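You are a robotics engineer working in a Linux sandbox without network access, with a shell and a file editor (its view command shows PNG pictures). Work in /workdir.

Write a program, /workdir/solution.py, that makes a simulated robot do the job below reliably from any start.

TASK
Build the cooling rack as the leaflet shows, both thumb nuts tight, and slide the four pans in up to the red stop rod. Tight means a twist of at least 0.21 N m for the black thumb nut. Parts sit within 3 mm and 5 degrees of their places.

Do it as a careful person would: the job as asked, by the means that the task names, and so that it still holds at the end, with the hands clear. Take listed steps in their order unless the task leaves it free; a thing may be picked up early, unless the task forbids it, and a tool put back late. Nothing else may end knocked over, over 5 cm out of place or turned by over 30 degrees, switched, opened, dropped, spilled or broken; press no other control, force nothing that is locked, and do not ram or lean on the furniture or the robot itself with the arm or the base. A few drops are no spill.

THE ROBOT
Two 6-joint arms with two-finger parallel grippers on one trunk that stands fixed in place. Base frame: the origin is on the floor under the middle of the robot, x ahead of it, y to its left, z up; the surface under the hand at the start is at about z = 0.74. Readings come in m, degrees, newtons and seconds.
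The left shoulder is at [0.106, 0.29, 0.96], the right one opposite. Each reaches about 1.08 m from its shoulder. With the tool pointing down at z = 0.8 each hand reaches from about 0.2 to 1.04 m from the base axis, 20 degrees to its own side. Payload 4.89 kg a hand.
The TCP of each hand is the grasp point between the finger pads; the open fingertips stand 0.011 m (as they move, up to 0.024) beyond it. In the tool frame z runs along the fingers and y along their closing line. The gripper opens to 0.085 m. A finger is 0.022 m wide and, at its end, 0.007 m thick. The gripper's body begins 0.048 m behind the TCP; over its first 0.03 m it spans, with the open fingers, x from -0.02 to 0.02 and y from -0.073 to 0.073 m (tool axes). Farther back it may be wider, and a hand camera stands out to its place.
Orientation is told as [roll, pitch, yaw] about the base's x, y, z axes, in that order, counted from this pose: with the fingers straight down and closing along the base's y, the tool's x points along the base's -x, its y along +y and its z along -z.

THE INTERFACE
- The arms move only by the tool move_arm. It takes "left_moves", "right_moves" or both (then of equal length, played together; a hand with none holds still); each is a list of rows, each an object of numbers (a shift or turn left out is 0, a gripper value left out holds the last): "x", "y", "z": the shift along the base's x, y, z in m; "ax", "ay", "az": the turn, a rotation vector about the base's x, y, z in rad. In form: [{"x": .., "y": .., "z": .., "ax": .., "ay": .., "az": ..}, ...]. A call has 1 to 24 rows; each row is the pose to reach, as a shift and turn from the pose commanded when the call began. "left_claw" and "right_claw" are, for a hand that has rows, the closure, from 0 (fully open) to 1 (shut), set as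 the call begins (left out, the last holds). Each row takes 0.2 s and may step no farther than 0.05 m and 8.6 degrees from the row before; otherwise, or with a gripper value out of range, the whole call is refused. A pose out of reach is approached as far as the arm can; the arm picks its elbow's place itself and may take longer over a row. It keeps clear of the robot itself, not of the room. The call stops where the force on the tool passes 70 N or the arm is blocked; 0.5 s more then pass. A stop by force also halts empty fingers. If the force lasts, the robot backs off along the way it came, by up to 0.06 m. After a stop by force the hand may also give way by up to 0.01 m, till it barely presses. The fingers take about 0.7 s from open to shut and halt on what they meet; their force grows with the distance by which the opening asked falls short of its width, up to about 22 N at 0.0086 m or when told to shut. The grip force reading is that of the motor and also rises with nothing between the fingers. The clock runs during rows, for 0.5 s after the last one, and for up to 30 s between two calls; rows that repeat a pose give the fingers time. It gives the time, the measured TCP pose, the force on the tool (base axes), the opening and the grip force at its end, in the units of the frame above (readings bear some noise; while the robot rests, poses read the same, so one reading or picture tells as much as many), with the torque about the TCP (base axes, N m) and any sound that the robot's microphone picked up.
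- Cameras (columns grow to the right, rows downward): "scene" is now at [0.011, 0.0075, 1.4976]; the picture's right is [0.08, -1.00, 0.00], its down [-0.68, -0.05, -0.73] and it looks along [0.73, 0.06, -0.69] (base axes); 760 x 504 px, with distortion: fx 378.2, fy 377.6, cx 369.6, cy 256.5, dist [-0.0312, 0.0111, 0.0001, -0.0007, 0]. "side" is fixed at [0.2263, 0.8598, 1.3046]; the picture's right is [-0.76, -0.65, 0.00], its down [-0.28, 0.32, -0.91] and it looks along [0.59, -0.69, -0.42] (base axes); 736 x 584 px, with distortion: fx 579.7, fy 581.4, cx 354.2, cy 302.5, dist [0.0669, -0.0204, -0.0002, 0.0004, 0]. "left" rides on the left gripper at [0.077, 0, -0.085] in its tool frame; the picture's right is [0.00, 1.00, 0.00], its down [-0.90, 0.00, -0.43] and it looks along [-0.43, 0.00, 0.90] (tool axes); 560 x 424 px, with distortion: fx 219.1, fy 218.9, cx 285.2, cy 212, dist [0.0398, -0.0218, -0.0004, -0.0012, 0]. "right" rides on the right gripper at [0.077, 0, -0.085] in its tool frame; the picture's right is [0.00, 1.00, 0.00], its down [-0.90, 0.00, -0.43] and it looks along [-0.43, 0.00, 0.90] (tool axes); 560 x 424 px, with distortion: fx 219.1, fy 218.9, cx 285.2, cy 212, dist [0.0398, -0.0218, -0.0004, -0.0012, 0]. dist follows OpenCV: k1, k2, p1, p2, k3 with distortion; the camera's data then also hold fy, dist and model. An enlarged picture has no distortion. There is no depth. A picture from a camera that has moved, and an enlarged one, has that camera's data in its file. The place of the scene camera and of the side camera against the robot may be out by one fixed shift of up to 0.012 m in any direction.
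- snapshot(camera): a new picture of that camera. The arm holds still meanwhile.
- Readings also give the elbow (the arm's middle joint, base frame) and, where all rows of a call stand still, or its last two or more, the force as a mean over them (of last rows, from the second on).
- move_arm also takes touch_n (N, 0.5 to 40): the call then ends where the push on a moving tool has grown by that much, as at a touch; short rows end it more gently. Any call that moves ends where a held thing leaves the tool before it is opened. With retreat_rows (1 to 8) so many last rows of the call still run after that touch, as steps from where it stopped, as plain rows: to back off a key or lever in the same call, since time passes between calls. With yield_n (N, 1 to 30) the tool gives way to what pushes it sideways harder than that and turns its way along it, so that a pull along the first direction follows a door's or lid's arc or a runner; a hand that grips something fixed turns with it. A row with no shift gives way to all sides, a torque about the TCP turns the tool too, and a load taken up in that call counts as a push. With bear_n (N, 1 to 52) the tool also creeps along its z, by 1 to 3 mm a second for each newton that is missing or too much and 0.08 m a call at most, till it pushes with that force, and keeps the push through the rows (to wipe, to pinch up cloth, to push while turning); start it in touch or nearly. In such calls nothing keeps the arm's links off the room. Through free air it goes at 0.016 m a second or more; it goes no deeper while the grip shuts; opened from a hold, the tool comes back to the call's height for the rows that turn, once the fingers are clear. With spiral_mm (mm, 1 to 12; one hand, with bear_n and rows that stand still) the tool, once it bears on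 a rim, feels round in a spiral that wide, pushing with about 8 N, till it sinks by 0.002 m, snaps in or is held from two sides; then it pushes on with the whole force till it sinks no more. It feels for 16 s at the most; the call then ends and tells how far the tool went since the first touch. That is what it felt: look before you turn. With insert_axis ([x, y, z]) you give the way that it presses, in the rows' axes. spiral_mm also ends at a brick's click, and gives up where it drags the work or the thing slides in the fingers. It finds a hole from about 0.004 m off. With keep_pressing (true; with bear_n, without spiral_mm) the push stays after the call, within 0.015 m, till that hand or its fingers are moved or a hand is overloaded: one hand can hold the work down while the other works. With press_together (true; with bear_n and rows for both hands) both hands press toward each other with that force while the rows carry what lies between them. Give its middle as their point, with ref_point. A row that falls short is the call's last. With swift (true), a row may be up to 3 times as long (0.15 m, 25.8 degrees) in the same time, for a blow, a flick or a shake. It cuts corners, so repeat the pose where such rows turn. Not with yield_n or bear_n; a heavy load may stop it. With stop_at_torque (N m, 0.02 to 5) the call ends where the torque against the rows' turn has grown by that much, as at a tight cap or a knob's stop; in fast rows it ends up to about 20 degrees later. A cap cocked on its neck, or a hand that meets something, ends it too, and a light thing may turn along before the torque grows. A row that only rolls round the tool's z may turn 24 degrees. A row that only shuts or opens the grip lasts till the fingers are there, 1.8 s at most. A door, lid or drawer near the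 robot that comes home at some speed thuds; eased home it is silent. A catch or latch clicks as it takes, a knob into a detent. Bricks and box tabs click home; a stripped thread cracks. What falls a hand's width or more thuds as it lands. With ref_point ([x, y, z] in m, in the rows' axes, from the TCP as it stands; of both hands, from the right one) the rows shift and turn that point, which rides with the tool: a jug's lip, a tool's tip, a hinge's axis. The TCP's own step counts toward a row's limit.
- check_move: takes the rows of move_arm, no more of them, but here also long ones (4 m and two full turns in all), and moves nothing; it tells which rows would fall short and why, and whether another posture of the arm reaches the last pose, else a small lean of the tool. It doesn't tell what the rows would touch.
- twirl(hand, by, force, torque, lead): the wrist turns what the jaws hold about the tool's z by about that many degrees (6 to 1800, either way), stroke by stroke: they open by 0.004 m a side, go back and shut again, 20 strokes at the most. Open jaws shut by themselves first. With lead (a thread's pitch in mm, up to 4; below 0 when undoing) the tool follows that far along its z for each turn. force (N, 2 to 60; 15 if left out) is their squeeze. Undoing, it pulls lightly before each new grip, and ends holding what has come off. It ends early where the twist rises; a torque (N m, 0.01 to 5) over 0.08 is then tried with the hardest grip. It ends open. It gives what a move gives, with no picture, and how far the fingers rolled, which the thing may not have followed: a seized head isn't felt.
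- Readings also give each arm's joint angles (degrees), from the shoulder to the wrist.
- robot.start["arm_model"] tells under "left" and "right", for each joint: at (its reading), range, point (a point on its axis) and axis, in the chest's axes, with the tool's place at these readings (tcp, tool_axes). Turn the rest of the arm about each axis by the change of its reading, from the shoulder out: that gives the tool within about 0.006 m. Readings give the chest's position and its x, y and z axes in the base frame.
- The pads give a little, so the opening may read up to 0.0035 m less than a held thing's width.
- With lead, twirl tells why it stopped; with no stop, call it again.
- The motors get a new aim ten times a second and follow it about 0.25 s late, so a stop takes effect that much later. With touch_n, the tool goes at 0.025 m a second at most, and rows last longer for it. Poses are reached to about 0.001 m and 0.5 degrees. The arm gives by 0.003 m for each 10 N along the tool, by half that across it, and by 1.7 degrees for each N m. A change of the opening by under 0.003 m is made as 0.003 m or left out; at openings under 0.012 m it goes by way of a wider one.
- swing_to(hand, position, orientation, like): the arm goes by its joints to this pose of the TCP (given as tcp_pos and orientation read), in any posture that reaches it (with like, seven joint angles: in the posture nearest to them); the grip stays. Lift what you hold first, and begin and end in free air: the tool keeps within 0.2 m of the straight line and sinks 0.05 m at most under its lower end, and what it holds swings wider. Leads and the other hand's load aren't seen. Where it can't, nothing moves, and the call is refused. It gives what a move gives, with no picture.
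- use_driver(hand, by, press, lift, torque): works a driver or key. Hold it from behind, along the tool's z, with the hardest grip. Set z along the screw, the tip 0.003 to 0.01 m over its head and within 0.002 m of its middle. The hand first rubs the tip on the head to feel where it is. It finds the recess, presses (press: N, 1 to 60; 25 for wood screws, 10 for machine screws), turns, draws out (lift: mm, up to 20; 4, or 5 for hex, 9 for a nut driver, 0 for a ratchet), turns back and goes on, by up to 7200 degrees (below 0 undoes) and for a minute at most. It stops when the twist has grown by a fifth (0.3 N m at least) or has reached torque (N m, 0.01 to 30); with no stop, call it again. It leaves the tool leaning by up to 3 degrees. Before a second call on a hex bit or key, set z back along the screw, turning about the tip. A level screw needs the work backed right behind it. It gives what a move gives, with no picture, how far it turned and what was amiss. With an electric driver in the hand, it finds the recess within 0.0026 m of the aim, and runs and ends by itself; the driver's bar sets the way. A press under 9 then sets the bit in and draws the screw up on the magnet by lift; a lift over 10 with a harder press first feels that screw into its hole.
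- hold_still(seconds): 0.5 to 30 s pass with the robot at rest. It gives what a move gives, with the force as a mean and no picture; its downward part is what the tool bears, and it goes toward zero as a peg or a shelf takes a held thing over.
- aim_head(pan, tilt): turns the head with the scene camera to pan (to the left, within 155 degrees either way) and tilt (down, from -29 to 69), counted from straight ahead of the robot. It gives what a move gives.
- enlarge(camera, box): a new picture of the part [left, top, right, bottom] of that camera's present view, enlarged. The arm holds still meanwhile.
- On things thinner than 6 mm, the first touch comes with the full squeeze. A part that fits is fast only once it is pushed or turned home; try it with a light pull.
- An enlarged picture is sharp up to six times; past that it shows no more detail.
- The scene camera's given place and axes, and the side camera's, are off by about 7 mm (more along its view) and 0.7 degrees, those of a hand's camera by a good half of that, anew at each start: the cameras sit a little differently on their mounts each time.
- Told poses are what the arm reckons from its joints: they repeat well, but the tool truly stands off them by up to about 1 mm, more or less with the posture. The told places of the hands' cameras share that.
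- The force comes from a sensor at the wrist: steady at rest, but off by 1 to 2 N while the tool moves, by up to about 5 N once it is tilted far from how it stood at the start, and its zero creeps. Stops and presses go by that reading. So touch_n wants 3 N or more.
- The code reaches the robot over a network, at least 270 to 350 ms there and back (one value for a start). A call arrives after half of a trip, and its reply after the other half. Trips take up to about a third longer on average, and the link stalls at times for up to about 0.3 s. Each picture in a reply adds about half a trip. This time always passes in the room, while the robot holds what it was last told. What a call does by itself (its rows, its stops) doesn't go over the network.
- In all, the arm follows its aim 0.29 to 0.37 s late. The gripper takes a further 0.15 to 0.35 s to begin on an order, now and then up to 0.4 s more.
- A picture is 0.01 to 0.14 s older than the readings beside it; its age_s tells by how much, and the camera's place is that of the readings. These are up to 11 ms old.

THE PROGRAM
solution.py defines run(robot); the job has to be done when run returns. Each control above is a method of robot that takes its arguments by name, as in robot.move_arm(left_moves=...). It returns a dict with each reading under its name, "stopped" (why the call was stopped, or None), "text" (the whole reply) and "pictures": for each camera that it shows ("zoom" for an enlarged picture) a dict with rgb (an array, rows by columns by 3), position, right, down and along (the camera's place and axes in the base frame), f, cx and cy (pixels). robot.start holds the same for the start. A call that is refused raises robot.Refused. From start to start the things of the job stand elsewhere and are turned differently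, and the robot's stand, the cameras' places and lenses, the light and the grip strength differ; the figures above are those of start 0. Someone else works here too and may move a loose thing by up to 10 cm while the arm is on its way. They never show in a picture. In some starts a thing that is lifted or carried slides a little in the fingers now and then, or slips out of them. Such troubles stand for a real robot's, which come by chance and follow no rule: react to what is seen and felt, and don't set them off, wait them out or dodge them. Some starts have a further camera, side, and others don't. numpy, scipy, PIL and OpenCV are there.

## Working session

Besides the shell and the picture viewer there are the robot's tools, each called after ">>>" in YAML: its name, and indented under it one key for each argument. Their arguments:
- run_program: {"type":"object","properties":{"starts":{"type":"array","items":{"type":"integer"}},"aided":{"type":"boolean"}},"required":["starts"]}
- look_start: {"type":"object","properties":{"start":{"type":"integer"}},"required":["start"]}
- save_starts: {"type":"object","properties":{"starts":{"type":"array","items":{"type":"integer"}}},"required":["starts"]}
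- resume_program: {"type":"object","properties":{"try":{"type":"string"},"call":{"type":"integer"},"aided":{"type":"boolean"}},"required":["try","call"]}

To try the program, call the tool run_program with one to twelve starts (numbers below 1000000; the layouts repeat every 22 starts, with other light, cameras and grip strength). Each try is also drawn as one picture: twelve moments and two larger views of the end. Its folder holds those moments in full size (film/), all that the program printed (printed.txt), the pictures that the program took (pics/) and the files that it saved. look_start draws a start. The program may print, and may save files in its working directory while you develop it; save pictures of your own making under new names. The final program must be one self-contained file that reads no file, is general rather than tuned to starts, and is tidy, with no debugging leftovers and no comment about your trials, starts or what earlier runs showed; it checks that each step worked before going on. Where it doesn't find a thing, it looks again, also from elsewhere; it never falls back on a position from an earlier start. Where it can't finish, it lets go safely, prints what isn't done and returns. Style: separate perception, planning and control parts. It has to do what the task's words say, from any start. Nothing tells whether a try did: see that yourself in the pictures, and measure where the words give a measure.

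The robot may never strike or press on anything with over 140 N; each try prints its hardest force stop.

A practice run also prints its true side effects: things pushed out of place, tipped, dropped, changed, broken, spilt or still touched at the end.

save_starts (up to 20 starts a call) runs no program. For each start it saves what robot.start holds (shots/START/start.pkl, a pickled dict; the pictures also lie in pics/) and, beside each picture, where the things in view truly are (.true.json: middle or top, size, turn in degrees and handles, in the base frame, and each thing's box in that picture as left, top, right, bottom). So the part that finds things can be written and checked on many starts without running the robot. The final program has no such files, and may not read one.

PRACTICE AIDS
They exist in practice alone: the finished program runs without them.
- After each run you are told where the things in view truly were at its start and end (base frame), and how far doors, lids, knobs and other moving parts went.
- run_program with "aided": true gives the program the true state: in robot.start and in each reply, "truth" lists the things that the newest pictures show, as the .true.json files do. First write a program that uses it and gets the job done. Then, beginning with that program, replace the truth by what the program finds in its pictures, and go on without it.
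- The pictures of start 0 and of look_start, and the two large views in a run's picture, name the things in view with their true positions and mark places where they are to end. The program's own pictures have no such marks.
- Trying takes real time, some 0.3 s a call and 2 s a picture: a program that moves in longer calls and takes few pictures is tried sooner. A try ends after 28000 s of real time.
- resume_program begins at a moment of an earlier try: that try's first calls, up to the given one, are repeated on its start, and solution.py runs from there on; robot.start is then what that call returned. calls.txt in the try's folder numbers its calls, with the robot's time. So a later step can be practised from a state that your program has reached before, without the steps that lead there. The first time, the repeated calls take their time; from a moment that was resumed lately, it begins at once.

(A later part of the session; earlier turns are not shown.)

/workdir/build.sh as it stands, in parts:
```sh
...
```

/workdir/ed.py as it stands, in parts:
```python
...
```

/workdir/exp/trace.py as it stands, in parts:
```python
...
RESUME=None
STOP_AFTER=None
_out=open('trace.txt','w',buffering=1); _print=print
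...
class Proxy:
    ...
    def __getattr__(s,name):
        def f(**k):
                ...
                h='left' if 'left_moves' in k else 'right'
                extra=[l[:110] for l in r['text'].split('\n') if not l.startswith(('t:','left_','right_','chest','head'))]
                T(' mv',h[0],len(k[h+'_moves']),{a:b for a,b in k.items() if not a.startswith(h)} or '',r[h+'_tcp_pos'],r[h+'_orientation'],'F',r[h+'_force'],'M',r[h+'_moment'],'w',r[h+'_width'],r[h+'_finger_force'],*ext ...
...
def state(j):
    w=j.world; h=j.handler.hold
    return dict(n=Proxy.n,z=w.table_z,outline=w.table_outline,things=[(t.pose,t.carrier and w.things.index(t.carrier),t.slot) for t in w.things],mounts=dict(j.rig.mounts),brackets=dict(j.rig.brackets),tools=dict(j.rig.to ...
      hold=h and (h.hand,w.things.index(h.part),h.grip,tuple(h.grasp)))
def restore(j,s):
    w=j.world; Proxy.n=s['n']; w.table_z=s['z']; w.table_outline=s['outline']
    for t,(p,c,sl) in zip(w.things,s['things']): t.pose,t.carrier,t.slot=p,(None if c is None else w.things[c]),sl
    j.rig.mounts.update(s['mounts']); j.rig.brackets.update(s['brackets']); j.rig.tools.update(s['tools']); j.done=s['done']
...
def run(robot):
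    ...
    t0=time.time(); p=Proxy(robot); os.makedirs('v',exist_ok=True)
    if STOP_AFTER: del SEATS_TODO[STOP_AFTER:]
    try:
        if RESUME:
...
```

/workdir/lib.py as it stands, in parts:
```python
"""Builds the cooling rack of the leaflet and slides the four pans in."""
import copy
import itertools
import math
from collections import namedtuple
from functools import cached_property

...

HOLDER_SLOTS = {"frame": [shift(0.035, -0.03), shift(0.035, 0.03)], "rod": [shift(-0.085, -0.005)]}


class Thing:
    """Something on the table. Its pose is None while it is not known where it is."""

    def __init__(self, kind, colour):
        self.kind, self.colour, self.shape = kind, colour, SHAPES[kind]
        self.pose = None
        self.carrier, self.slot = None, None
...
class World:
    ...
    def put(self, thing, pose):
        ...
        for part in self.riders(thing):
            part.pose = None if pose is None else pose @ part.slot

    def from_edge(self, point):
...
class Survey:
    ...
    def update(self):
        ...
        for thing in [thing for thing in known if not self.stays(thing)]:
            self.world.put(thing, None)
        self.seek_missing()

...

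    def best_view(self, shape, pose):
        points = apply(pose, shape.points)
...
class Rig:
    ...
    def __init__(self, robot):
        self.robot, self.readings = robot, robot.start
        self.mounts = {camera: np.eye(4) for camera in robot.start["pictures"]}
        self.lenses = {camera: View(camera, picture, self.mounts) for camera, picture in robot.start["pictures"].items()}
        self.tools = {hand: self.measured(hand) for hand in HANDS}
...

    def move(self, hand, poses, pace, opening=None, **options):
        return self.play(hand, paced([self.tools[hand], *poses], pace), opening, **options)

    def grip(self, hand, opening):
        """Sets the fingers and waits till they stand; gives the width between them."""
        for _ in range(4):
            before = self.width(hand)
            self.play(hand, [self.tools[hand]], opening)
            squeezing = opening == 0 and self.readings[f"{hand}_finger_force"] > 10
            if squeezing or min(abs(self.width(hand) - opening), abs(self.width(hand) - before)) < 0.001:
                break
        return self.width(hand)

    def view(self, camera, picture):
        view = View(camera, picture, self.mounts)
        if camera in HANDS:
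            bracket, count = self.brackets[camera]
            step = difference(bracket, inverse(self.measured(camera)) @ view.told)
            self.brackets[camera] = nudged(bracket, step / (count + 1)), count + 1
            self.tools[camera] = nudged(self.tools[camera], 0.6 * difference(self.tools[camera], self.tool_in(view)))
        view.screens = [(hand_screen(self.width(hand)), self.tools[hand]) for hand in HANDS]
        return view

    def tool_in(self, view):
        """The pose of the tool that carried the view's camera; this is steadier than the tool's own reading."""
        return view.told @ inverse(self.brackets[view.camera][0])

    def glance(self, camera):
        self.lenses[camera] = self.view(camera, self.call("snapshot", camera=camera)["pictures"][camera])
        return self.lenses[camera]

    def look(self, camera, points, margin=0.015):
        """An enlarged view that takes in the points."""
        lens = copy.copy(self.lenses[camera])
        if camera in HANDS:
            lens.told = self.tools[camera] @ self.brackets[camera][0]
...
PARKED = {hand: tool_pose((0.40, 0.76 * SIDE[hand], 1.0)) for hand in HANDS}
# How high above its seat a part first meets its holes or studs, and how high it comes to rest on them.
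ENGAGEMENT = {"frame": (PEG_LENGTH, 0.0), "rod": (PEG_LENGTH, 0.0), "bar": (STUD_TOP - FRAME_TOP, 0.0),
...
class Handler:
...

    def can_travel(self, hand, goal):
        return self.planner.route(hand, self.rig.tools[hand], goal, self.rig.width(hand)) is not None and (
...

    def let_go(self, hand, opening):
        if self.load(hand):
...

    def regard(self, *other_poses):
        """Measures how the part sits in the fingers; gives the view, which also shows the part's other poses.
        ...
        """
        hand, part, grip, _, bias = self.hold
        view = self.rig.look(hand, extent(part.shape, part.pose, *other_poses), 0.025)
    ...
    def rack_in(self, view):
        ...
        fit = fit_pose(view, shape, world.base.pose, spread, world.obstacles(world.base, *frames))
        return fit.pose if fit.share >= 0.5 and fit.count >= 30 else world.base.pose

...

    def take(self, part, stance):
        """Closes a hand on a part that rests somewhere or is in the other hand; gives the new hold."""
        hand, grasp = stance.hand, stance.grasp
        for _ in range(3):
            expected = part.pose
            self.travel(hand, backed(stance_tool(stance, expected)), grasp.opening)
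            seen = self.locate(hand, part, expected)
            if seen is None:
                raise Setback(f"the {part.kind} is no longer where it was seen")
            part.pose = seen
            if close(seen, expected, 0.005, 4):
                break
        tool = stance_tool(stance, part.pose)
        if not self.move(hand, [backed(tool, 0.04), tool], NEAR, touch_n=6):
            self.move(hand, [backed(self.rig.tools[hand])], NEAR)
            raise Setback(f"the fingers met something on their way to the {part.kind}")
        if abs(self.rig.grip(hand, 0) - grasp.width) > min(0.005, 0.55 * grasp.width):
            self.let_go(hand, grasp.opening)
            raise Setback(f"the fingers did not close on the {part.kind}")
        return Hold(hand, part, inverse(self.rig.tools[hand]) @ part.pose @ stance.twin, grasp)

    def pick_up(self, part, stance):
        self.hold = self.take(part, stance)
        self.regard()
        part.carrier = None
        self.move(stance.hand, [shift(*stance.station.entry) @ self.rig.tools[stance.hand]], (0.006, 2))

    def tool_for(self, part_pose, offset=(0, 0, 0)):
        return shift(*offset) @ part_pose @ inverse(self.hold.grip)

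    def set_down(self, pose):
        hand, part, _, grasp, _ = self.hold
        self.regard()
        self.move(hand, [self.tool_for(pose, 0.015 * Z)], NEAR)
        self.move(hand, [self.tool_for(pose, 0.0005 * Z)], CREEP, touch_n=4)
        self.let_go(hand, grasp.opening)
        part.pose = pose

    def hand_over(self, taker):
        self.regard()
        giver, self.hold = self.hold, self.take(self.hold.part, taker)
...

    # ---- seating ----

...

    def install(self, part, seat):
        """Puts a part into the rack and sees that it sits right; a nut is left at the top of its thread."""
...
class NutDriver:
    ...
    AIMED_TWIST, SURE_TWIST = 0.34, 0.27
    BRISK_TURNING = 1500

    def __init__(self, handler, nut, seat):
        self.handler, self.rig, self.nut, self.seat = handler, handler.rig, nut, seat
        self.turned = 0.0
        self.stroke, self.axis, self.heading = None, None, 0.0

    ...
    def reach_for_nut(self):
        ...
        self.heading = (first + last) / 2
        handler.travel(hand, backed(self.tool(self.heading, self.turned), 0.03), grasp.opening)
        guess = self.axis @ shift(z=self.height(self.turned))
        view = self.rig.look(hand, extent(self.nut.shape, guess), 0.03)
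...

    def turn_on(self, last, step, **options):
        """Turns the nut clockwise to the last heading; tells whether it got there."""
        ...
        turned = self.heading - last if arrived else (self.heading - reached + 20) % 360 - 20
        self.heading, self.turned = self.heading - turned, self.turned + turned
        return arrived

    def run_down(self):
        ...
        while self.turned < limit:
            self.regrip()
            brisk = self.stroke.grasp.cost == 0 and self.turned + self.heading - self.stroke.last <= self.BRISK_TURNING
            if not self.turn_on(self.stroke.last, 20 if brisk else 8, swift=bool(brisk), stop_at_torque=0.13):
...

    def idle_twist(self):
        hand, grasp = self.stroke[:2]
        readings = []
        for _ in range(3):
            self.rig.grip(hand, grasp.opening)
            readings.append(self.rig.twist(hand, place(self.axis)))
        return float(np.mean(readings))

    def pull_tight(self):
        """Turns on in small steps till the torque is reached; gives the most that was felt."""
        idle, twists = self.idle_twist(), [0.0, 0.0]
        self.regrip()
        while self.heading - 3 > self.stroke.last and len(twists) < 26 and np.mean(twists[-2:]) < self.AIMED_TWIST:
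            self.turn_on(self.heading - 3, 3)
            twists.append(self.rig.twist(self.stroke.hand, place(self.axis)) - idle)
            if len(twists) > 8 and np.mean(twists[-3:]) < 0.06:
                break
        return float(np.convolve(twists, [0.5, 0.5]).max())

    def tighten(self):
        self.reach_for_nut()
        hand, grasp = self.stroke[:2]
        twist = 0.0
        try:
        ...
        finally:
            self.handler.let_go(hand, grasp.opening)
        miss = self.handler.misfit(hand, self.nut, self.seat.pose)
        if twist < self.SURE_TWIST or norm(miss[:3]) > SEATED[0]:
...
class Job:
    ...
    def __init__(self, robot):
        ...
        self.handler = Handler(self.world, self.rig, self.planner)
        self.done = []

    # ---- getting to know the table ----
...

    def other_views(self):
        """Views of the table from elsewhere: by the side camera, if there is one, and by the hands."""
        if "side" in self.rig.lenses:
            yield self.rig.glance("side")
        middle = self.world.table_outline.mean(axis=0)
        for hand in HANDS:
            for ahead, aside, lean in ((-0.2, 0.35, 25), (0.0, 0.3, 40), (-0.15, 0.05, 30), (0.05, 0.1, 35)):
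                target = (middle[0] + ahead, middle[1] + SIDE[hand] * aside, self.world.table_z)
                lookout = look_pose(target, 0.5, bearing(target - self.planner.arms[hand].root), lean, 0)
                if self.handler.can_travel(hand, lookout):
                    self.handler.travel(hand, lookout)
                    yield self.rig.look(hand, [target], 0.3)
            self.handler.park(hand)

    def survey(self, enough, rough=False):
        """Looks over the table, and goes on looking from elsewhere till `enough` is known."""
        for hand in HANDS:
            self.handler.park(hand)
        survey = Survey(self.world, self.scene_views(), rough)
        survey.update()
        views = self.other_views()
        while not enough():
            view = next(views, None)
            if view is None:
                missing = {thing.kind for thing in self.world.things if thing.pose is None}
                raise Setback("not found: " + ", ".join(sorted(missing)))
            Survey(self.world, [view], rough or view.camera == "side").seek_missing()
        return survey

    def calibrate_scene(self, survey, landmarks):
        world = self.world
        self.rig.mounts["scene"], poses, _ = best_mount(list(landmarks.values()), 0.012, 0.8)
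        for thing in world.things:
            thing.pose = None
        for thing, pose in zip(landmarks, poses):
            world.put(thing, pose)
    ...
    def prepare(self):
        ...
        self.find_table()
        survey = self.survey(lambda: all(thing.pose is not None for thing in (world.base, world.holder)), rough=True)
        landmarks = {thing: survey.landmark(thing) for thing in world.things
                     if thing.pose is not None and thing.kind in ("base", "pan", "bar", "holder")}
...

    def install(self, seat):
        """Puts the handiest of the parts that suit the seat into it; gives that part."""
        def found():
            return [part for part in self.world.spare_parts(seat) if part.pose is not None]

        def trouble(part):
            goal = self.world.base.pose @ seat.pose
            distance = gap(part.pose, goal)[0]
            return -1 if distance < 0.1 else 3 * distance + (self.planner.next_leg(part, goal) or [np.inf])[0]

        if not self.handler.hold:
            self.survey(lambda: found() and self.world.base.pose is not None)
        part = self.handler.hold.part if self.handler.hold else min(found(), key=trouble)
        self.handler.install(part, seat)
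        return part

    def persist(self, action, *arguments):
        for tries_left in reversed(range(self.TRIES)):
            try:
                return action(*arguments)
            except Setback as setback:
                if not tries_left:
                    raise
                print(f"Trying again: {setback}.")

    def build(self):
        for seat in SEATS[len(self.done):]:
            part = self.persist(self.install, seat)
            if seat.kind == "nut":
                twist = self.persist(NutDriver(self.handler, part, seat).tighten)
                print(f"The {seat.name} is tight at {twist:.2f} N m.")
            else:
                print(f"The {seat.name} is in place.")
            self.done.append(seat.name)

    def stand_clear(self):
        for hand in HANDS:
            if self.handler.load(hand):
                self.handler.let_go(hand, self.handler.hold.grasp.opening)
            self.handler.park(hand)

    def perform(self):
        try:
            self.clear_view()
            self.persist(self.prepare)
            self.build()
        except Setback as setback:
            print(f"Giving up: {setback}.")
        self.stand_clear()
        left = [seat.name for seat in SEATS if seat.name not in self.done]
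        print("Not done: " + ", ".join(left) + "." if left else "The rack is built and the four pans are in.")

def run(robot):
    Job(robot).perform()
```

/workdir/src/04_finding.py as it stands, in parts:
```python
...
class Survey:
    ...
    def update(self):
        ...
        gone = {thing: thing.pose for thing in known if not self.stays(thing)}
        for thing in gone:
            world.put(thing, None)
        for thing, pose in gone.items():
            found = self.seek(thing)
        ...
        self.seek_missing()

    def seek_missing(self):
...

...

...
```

```bash
cd /workdir && python3 - <<'E'
from ed import sub,cut
sub('00','import copy\n','import contextlib\nimport copy\n','from functools import cached_property','from functools import cached_property, partial')
sub('01','''class Thing:
    """Something on the table. Its pose is None while it is not known; `hints` are then poses worth a look."""
''','''class Thing:
    """Something on the table. Its pose is None while it is not known; `hints` are then poses worth a look.

    A part's `carrier` is the holder or the base, in which it then has a `slot`, or IN_HAND, or None if it is loose.
    """
''','''"rod": [shift(-0.085, -0.005)]}
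''','''"rod": [shift(-0.085, -0.005)]}
IN_HAND = "in hand"
''')
cut('04','        for thing in gone:\n','    def best_view','''        for thing in gone:
            world.lose(thing, thing.pose)
        for thing, pose in gone.items():
            found = self.seek(thing)
            world.put(thing, pose if found is None else found, seen=found is not None)
        self.seek_missing()

    def seek_missing(self):
        """The large things come first, so that what they cover is ruled out for the small ones."""
        world = self.world
        missing = [thing for thing in world.things if thing.carrier is None and not thing.seen]
        for thing in sorted(missing, key=lambda thing: -norm(np.ptp(world.whole_shape(thing).bounds, axis=0))):
            if thing.pose is None or not (self.stays(thing) and thing.seen):
                found = self.seek(thing)
                if found is not None:
                    world.put(thing, found)

''')
sub('06','''        self.mounts = {camera: np.eye(4) for camera in robot.start["pictures"]}
        self.lenses = {camera: View(camera, picture, self.mounts) for camera, picture in robot.start["pictures"].items()}''',
'''        self.mounts = {camera: np.eye(4) for camera in ("scene", *HANDS)}
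        self.lenses = {camera: View(camera, robot.start["pictures"][camera], self.mounts) for camera in self.mounts}''')
sub('07','# How high above its seat a part first','''HALFWAY = {hand: tool_pose((0.68, 0.3 * SIDE[hand], 1.03), lean=15) for hand in HANDS}
# How high above its seat a part first''')
cut('07','    def move(self, hand, poses','    def can_travel','''    def move(self, hand, poses, pace, opening=None, **options):
        """Moves through the poses, minding the load; tells whether the hand arrived."""
        arrived = self.rig.move(hand, poses, pace, opening, **options)
        if self.hold:
            holder, part, grip, grasp = self.hold[:4]
            part.pose = self.rig.tools[holder] @ grip if holder == hand else part.pose
            if self.rig.width(holder) < 0.45 * grasp.width:
                try:
                    self.let_go(holder, grasp.opening)
                finally:
                    self.world.lose(part, *self.landings(part))
                raise Setback(f"the {part.kind} slipped out of the fingers")
        return arrived

    def landings(self, part):
        """Where a part that has slipped may have come down in the rack or in the holder."""
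        world = self.world
        places = [world.base.pose @ seat.pose for seat in SEATS if seat.kind == part.kind]
        places += [world.holder.pose @ slot for slot in HOLDER_SLOTS.get(part.kind, [])]
        falls = [part.pose[2, 3] - pose[2, 3] - THREAD_LENGTH * (part.kind == "nut")
                 for pose in places if gap(pose, part.pose)[0] < 0.09]
        return [shift(z=-fall) @ part.pose for fall in sorted(falls) if fall > -0.005][:1]

    def travel(self, hand, goal, opening=None):
        hold, start = self.load(hand), self.rig.tools[hand]
        find = partial(self.planner.route, hand, opening=max(self.rig.width(hand), opening or 0), hold=hold)
        routes = [find(start, goal)]
        if routes[0] is None:
            routes = [find(start, HALFWAY[hand]), find(HALFWAY[hand], goal)]
        if any(route is None for route in routes):
            raise Setback(f"the {hand} hand has no clear way")
        if not self.move(hand, np.concatenate(routes)[1:], CARRY if hold else TRAVEL, opening):
            raise Setback(f"the {hand} hand was stopped on its way")

''')
cut('07','    def let_go','    def regard','''    def let_go(self, hand, opening, distance=STAND_OFF):
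        if self.load(hand):
            self.hold.part.carrier = self.hold = None
        self.rig.grip(hand, opening)
        self.move(hand, [backed(self.rig.tools[hand], distance)], NEAR)

    # ---- looking ----

    def locate(self, hand, part, guess):
        """Where a part that is not in this hand stands, by the hand's camera; None if it is not near the guess."""
        view = self.rig.look(hand, extent(part.shape, guess))
        about = shift(*apply(guess, part.shape.bounds.mean(axis=0)))
        poses = [guess, guess @ RESTS["nut"][1][0]] if part.kind == "nut" else [guess]
        doubts = [((0.003, 0.003, 0.0007), (0.3, 0.3, 1.5)), ((0.005, 0.005, 0.003), (2, 2, 4)), ((0.005, 0.005, 0.004), (7, 7, 7))]
        guesses = [(pose, freedom(pose, *doubt, about)) for doubt in doubts for pose in poses]
        fit = fit_likeliest(view, part.shape, guesses, self.world.obstacles(part))
        return fit.pose if fit.share >= CLOSE_SHARE else None

''')
sub('07','hand, part, grip, _, bias = self.hold','hand, part, grip, _, _, bias = self.hold',
'''        return fit.pose if fit.share >= 0.5 and fit.count >= 30 else world.base.pose''','''        if fit.share < 0.4 and fit.count >= 100:
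            raise Setback("the rack is no longer where it was seen")
        return fit.pose if fit.share >= 0.5 and fit.count >= 30 else world.base.pose''',
'''        part.pose = None
        raise Setback(f"the {part.kind} is not seen in its place")''','''        self.world.lose(part, guess)
        raise Setback(f"the {part.kind} is not seen in its place")''')
cut('07','    def take(self','    # ---- seating','''    def take(self, part, stance):
        """Closes a hand on a part that rests somewhere or is in the other hand; gives the new hold."""
        hand, grasp = stance.hand, stance.grasp
        self.planner.failed_grips.append(stance_tool(stance, part.pose))
        for _ in range(3):
            expected = part.pose
            self.travel(hand, backed(stance_tool(stance, expected)), grasp.opening)
            seen = self.locate(hand, part, expected)
            part.pose = expected if seen is None else seen
            if seen is None or not close(seen, expected, 0.03, 25):
                raise Setback(f"the {part.kind} no longer lies as it was seen")
            if close(seen, expected, 0.005, 4):
                break
        tool = stance_tool(stance, part.pose)
        if not self.move(hand, [backed(tool, 0.04), tool], NEAR, touch_n=6):
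            nearly = gap(self.rig.tools[hand], tool)[0] < 0.003
            self.move(hand, [backed(self.rig.tools[hand], 0.002 if nearly else STAND_OFF)], NEAR)
            if not nearly:
                raise Setback(f"the fingers met something on their way to the {part.kind}")
        if abs(self.rig.grip(hand, 0) - grasp.width) > min(0.005, 0.55 * grasp.width):
            self.let_go(hand, grasp.opening)
            raise Setback(f"the fingers did not close on the {part.kind}")
        self.planner.failed_grips.pop()
        return Hold(hand, part, inverse(self.rig.tools[hand]) @ part.pose @ stance.twin, grasp, part.pose)

    def pick_up(self, part, stance):
        self.hold, part.carrier = self.take(part, stance), IN_HAND
        self.regard()
        way_out, tool = stance.station.entry, self.rig.tools[stance.hand]
        self.move(stance.hand, [shift(z=way_out[2] / 2) @ tool, shift(*way_out) @ tool], (0.006, 2))

    def tool_for(self, part_pose, offset=(0, 0, 0)):
        return shift(*offset) @ part_pose @ inverse(self.hold.grip)

    def set_down(self, pose):
        hand, part, _, grasp = self.hold[:4]
        with contextlib.suppress(Setback):
            self.regard()
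        self.move(hand, [self.tool_for(pose, 0.02 * Z)], NEAR, touch_n=6)
        self.move(hand, [self.tool_for(pose, -0.001 * Z)], CREEP, touch_n=4)
        if part.kind in HOLDER_SLOTS and self.height_over(pose) > 0.01:
            self.move(hand, [self.tool_for(pose, LIFT)], NEAR)
            raise Setback(f"the {part.kind} does not come to rest")
        self.let_go(hand, grasp.opening)
        part.pose = pose

    def put_back(self):
        """Leaves the held part where it was taken, or else on a free spot of the table."""
        hand = self.hold.hand
        self.park(OTHER[hand])
        for pose in self.planner.resting_places(self.hold)[:8]:
            above = self.tool_for(pose, LIFT)
            if self.planner.route(hand, self.rig.tools[hand], above, self.rig.width(hand), self.hold) is not None:
                self.travel(hand, above)
                return self.set_down(pose)
        raise Setback(f"no place was found to leave the {self.hold.part.kind}")

    def put_down_here(self):
        """Lowers the held part till something bears it."""
        hand, part, _, grasp = self.hold[:4]
        height = apply(part.pose, part.shape.skin)[:, 2].min() - self.world.table_z
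        self.move(hand, [shift(z=-height) @ self.rig.tools[hand]], NEAR, touch_n=5)
        self.let_go(hand, grasp.opening)

    def hand_over(self, taker):
        self.regard()
        giver, self.hold = self.hold, self.take(self.hold.part, taker)._replace(origin=self.hold.origin)
        try:
            self.regard()
        finally:
            self.let_go(giver.hand, giver.grasp.opening)

    def bring(self, part, seat):
        """Takes a part, by as many legs as it needs, to the entry of its seat; gives its slot in the rack."""
        for _ in range(8):
            plan = self.planner.next_leg(part, self.world.base.pose @ seat.pose, self.hold)
            if plan is None:
                raise Setback(f"no way was found to bring the {part.kind} to its place")
            pick, put, taker = plan[1]
            self.park(OTHER[put.hand])
            if pick:
                self.pick_up(part, pick)
            self.travel(put.hand, self.tool_for(put.station.pose @ put.twin, put.station.entry))
            if put.station.kind == "seat":
                return seat.pose @ put.twin
            if put.station.kind == "table":
                self.set_down(put.station.pose @ put.twin)
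            else:
                self.hand_over(taker._replace(twin=inverse(put.twin) @ taker.twin))
        raise Setback(f"the {part.kind} got no nearer to its place")

''')
sub('07','''        self.turned = 0.0
''','''        self.turned = 360 * (THREAD_LENGTH - nut.slot[2, 3] + seat.pose[2, 3]) / THREAD_PITCH
''')
cut('07','        guess = self.axis @ shift(z=self.height(self.turned))','    def turn_on','''        guesses = [self.axis @ shift(z=height) for height in (self.height(self.turned), THREAD_LENGTH, 0)]
        view = self.rig.look(hand, extent(self.nut.shape, *guesses), 0.03)
        spread = freedom(self.axis, (0.001, 0.001, 0.002), (1, 1, 1))
        fit = fit_likeliest(view, self.nut.shape, [(guess, spread) for guess in guesses], world.obstacles(self.nut))
        if fit.share < GOOD_SHARE:
            world.lose(self.nut, guesses[0])
            raise Setback("the nut is not on its stud")
        self.axis = shift(*place(handler.rack_in(view) @ self.seat.pose) - place(self.axis)) @ self.axis
        if not handler.move(hand, [self.tool(self.heading, self.turned)], NEAR, touch_n=6):
            handler.let_go(hand, grasp.opening, self.STAND_OFF)
            raise Setback("the fingers met something on their way to the nut")

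    def turn_back(self):
        """Opens and turns back to the start of the stroke."""
        hand, grasp, first, _ = self.stroke
        self.rig.grip(hand, grasp.opening)
        headings = np.linspace(self.heading, first, 2 + int(abs(first - self.heading) / (16 if grasp.cost else 23)))
        self.rig.play(hand, [self.tool(heading, self.turned) for heading in headings[1:]], swift=True)
        self.heading = first

    def clamp(self):
        if abs(self.rig.grip(self.stroke.hand, 0) - self.stroke.grasp.width) > 0.005:
            raise Setback("the fingers did not close on the nut")

''')
sub('07','''        self.heading, self.turned = self.heading - turned, self.turned + turned
''','''        self.heading, self.turned = self.heading - turned, self.turned + turned
        self.nut.slot = self.seat.pose @ shift(z=self.height(self.turned))
''','''            self.regrip()
            brisk''','''            self.turn_back()
            self.clamp()
            brisk''','    BRISK_TURNING = 1500\n','    BRISK_TURNING = 1500\n    STAND_OFF = 0.035\n','self.tool(self.heading, self.turned), 0.03)','self.tool(self.heading, self.turned), self.STAND_OFF)',
'self.handler.let_go(hand, grasp.opening)\n        miss','self.handler.let_go(hand, grasp.opening, self.STAND_OFF)\n        miss')
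cut('07','    def idle_twist','    def tighten','''    def idle_twist(self):
        """The torque that the open hand reads."""
        hand, grasp = self.stroke[:2]
        readings = []
        for _ in range(3):
            self.rig.grip(hand, grasp.opening)
            readings.append(self.rig.twist(hand, place(self.axis)))
        return float(np.mean(readings))

    def pull_tight(self):
        """Turns on in small steps till the torque is reached or the fingers slip; gives the most that was felt."""
        self.turn_back()
        idle, twists, most = self.idle_twist(), [0.0, 0.0], 0.0
        self.clamp()
        while self.heading - 3 > self.stroke.last and len(twists) < 26 and most < self.AIMED_TWIST:
            self.turn_on(self.heading - 3, 3)
            twists.append(self.rig.twist(self.stroke.hand, place(self.axis)) - idle)
            most = max(most, np.mean(twists[-2:]))
            if np.mean(twists[-2:]) < max(most - 0.12, 0.06 if len(twists) > 8 else -1):
                break
        return float(most - max(0.0, self.idle_twist() - idle))

''')
# ---------- job ----------
sub('08','        self.done = []\n','        self.earlier_views, self.fitted, self.done = (), {}, []\n')
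cut('08','    def other_views','    def calibrate_scene','''    def other_views(self):
        """Views of the table from elsewhere, by the hands."""
        middle = self.world.table_outline.mean(axis=0)
        for hand in HANDS:
            for ahead, aside, lean in ((-0.1, 0.0, 50), (-0.2, 0.35, 25), (0.0, 0.3, 35), (-0.15, 0.05, 25),
                                       (0.08, 0.05, 35), (0.1, 0.4, 45)):
                target = (middle[0] + ahead, middle[1] + SIDE[hand] * aside, self.world.table_z)
                lookout = look_pose(target, 0.5, bearing(target - self.planner.arms[hand].root), lean, 0)
                if self.handler.can_travel(hand, lookout):
                    self.handler.travel(hand, lookout)
                    yield self.rig.look(hand, [target], 0.3)
            self.handler.park(hand)

    def survey(self, enough, rough=False):
        """Looks over the table, and goes on looking from elsewhere while not `enough` is known."""
        def zoom(camera):
            return None if rough else partial(self.rig.look, camera, margin=0.03)

        for hand in HANDS:
            if not self.handler.load(hand):
                self.handler.park(hand)
        survey = Survey(self.world, self.scene_views(), rough, self.earlier_views, zoom("scene"))
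        survey.update()
        if not rough and all(thing.seen for thing in self.world.things):
            self.earlier_views = survey.views
        for view in () if enough() or self.handler.hold else self.other_views():
            Survey(self.world, [view], rough, zoom=zoom(view.camera)).seek_missing()
            if enough():
                break
        return survey

''')
sub('08','''            thing.pose = None
''','''            world.put(thing, None)
''','''        survey = self.survey(lambda: all(thing.pose is not None for thing in (world.base, world.holder)), rough=True)
''','''        survey = self.survey(lambda: world.base.seen and world.holder.seen, rough=True)
        if not (world.base.seen and world.holder.seen):
            raise Setback("the base and the holder with the frames are not both found")
''')
cut('08','    def install(self','    def persist','''    def install(self, seat):
        """Puts the handiest of the parts that suit the seat into it; gives that part."""
        world, handler = self.world, self.handler

        def found():
            return [part for part in world.spare_parts(seat) if part.seen]

        def trouble(part):
            goal = world.base.pose @ seat.pose
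            distance = gap(part.pose, goal)[0]
            return -1 if distance < 0.1 else 3 * distance + (self.planner.next_leg(part, goal) or [np.inf])[0]

        if handler.hold and handler.hold.part.kind not in HOLDER_SLOTS:
            with contextlib.suppress(Setback):
                handler.put_back()
        self.survey(lambda: found() and all(thing.pose is not None for thing in world.parts))
        if not found():
            raise Setback(f"the {seat.name} is not found")
        part = handler.hold.part if handler.hold else min(found(), key=trouble)
        handler.install(part, seat)
        return part

    def fill(self, seat):
        if seat.name not in self.fitted or self.fitted[seat.name].carrier is not self.world.base:
            self.fitted[seat.name] = self.install(seat)
        if seat.kind == "nut":
            twist = NutDriver(self.handler, self.fitted[seat.name], seat).tighten()
            print(f"The {seat.name} is tight at {twist:.2f} N m.")
        else:
            print(f"The {seat.name} is in place.")

''')
cut('08','    def build(self','        left = [seat.name','''    def build(self):
        for seat in SEATS[len(self.done):]:
            self.persist(self.fill, seat)
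            self.done.append(seat.name)

    def stand_clear(self):
        for release in (self.handler.put_back, self.handler.put_down_here):
            with contextlib.suppress(Setback):
                if self.handler.hold:
                    release()
        for hand in HANDS:
            with contextlib.suppress(Setback):
                self.handler.park(hand)

    def perform(self):
        try:
            self.clear_view()
            self.persist(self.prepare)
            self.build()
        except Setback as setback:
            print(f"Giving up: {setback}.")
        finally:
            self.stand_clear()
''')
# ---------- harness ----------
H='/workdir/exp/trace.py'
sub(H,'t.carrier and w.things.index(t.carrier)',"(t.carrier if t.carrier in (None,IN_HAND) else w.things.index(t.carrier))",
"t.pose,t.carrier,t.slot=p,(None if c is None else w.things[c]),sl","t.pose,t.carrier,t.slot,t.seen=p,(c if c in (None,IN_HAND) else w.things[c]),sl,p is not None",
"    if STOP_AFTER: del SEATS_TODO[STOP_AFTER:]\n","    setup(robot)\n","STOP_AFTER=None","def setup(robot): pass",
"def run(robot):","wrapm(Survey,'fit_fallen',None,lambda s,r,b,v,p,g:(p.kind,len(g),(apply(r.pose,p.shape.bounds.mean(axis=0))*1000).astype(int),'tilt %.0f %.2f/%d'%(tilt_of(r.pose),r.share,r.count)))\ndef run(robot):",
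"'chest','head'","'chest','head','left joints','right joints'")
sub('/workdir/dev.py',"t.pose,t.carrier,t.slot=p,(None if c is None else w.things[c]),sl","t.pose,t.carrier,t.slot,t.seen=p,(c if c in (None,IN_HAND) else w.things[c]),sl,p is not None")
E
cat > exp/inject.py <<'E'
# fault injection: opens the hand at a random moment of a carry
DROPS={'nut':4,'pan':3,'bar':1}
SKIP_TIGHTEN=True
def setup(robot):
    global RNG
    RNG=np.random.default_rng(int(np.sum(robot.start['pictures']['scene']['rgb'],dtype=np.int64)))
_play=Rig.play
def play(s,hand,rows,opening=None,**o):
    h=JOB.handler.load(hand)
    if h and len(rows)>4 and not o and DROPS.get(h.part.kind,0)>0 and RNG.random()<(0.3 if len(rows)<8 else 0.75):
        DROPS[h.part.kind]-=1; k=int(RNG.integers(2,len(rows)+1))
        _play(s,hand,rows[:k]); rest=rows[k:k+2] or [rows[k-1]]
        _play(s,hand,rest,h.grasp.width+0.012); _play(s,hand,[rest[-1]]*2,0)
        print('DROP',h.part.kind,(place(s.tools[hand]@h.grip)*1000).astype(int)); return False
    return _play(s,hand,rows,opening,**o)
Rig.play=play
if SKIP_TIGHTEN: NutDriver.tighten=lambda s:0.0
E
./build.sh exp/trace.py exp/inject.py; rm -f trace.txt; python3 -m pyflakes lib.py 2>&1 | head
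cat > t13.py <<'E'
from dev import *
v1,w,s=load('015_start8',213); v2,_,_=load('015_start8',214); e1,_,_=load('015_start8',202); e2,_,_=load('015_start8',203)
print([t.kind for t in w.things if t.pose is None]); t=time.time()
S=Survey(w,[v1,v2],False,[e1,e2],lambda p:v2); S.update(); print(time.time()-t,[(p.middle,tilt_of(p.pose)) for p in w.parts if p.kind=='nut' and p.pose is not None])
for n in (124,134):
    v,w,s=load('015_start11',n); p=min([p for p in w.parts if p.kind=='nut'],key=lambda p:norm(v.project(p.middle)-v.size/2))
    for g in (p.pose,p.pose@RESTS['nut'][1][0]): print(n,fit_pose(v,p.shape,g,freedom(g,(0.003, 0.003, 0.0007), (0.3, 0.3, 1.5)))[1:])
E
python3 t13.py; sed -i 's/(rod|nut|frame|bar)/(nut)/' t10.py; python3 t10.py
```

```text
python3.13: No module named pyflakes
['nut']
2.8477296829223633 [(array([ 0.9 , -0.3 ,  0.75]), 179.99367170769025), (array([ 0.86, -0.15,  0.96]), 0.27064404562701205)]
124 (0.963963963963964, 111)
124 (0.6223776223776224, 143)
134 (0.8214285714285714, 112)
134 (0.8958333333333334, 144)
t0 124 nut [-1.4  0.1  1.4  0. ] 1.00/76 [-1.4  0.1  1.4  0.1] 1.00/76
t0 126 nut [-1.5  0.1  1.5  0. ] 0.99/76 [-1.4  0.1  1.4  0.1] 0.99/75
t0 245 nut [-1.4  0.3  1.5 -0.4] 1.00/72 [-1.3  0.3  1.4 -0.3] 1.00/72
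t0 248 nut [-1.6  0.2  1.7 -0.5] 1.00/72 [-1.5  0.2  1.6 -0.5] 1.00/72
t1 130 nut [-1.8 -0.4  0.9  0.3] 1.00/78 [-1.7 -0.4  0.9  0.3] 1.00/78
t1 133 nut [-1.8 -0.4  1.   0.4] 0.97/78 [-1.7 -0.4  0.9  0.4] 0.97/78
t1 137 nut [-1.8 -0.4  1.   0.3] 1.00/78 [-1.7 -0.4  1.   0.4] 1.00/78
t1 238 nut [-0.8 -0.4  1.3  0. ] 0.99/78 [-0.7 -0.4  1.3  0.1] 0.99/78
t1 241 nut [-0.7 -0.4  1.3 -0.1] 0.94/78 [-0.6 -0.4  1.2 -0. ] 0.94/78
t1 245 nut [-0.4 -0.4  1.2  0.7] 0.96/78 [-0.3 -0.4  1.1  0.7] 0.96/78
```

```bash
cd /workdir && ls && wc -l src/*.py exp/*.py
```

```text
build.sh
dev.py
ed.py
exp
lib.py
pics
runs
sheet.py
shots
solution.py
src
start0
t1.py
t10.py
t11.py
t12.py
t13.py
t2.py
t3.py
t4.py
t5.py
t6.py
t7.py
t8.py
t9.py
tr.sh
   118 src/00_geometry.py
   326 src/01_shapes.py
    92 src/02_arm.py
   220 src/03_fitting.py
   275 src/04_finding.py
   363 src/05_planning.py
   114 src/06_rig.py
   419 src/07_skills.py
   192 src/08_job.py
    72 exp/base.py
    29 exp/e1.py
    38 exp/e2.py
    49 exp/e3.py
    22 exp/e4.py
    40 exp/e5.py
    22 exp/e6.py
    16 exp/e7.py
    30 exp/e8.py
    17 exp/inject.py
    73 exp/trace.py
  2527 total
```

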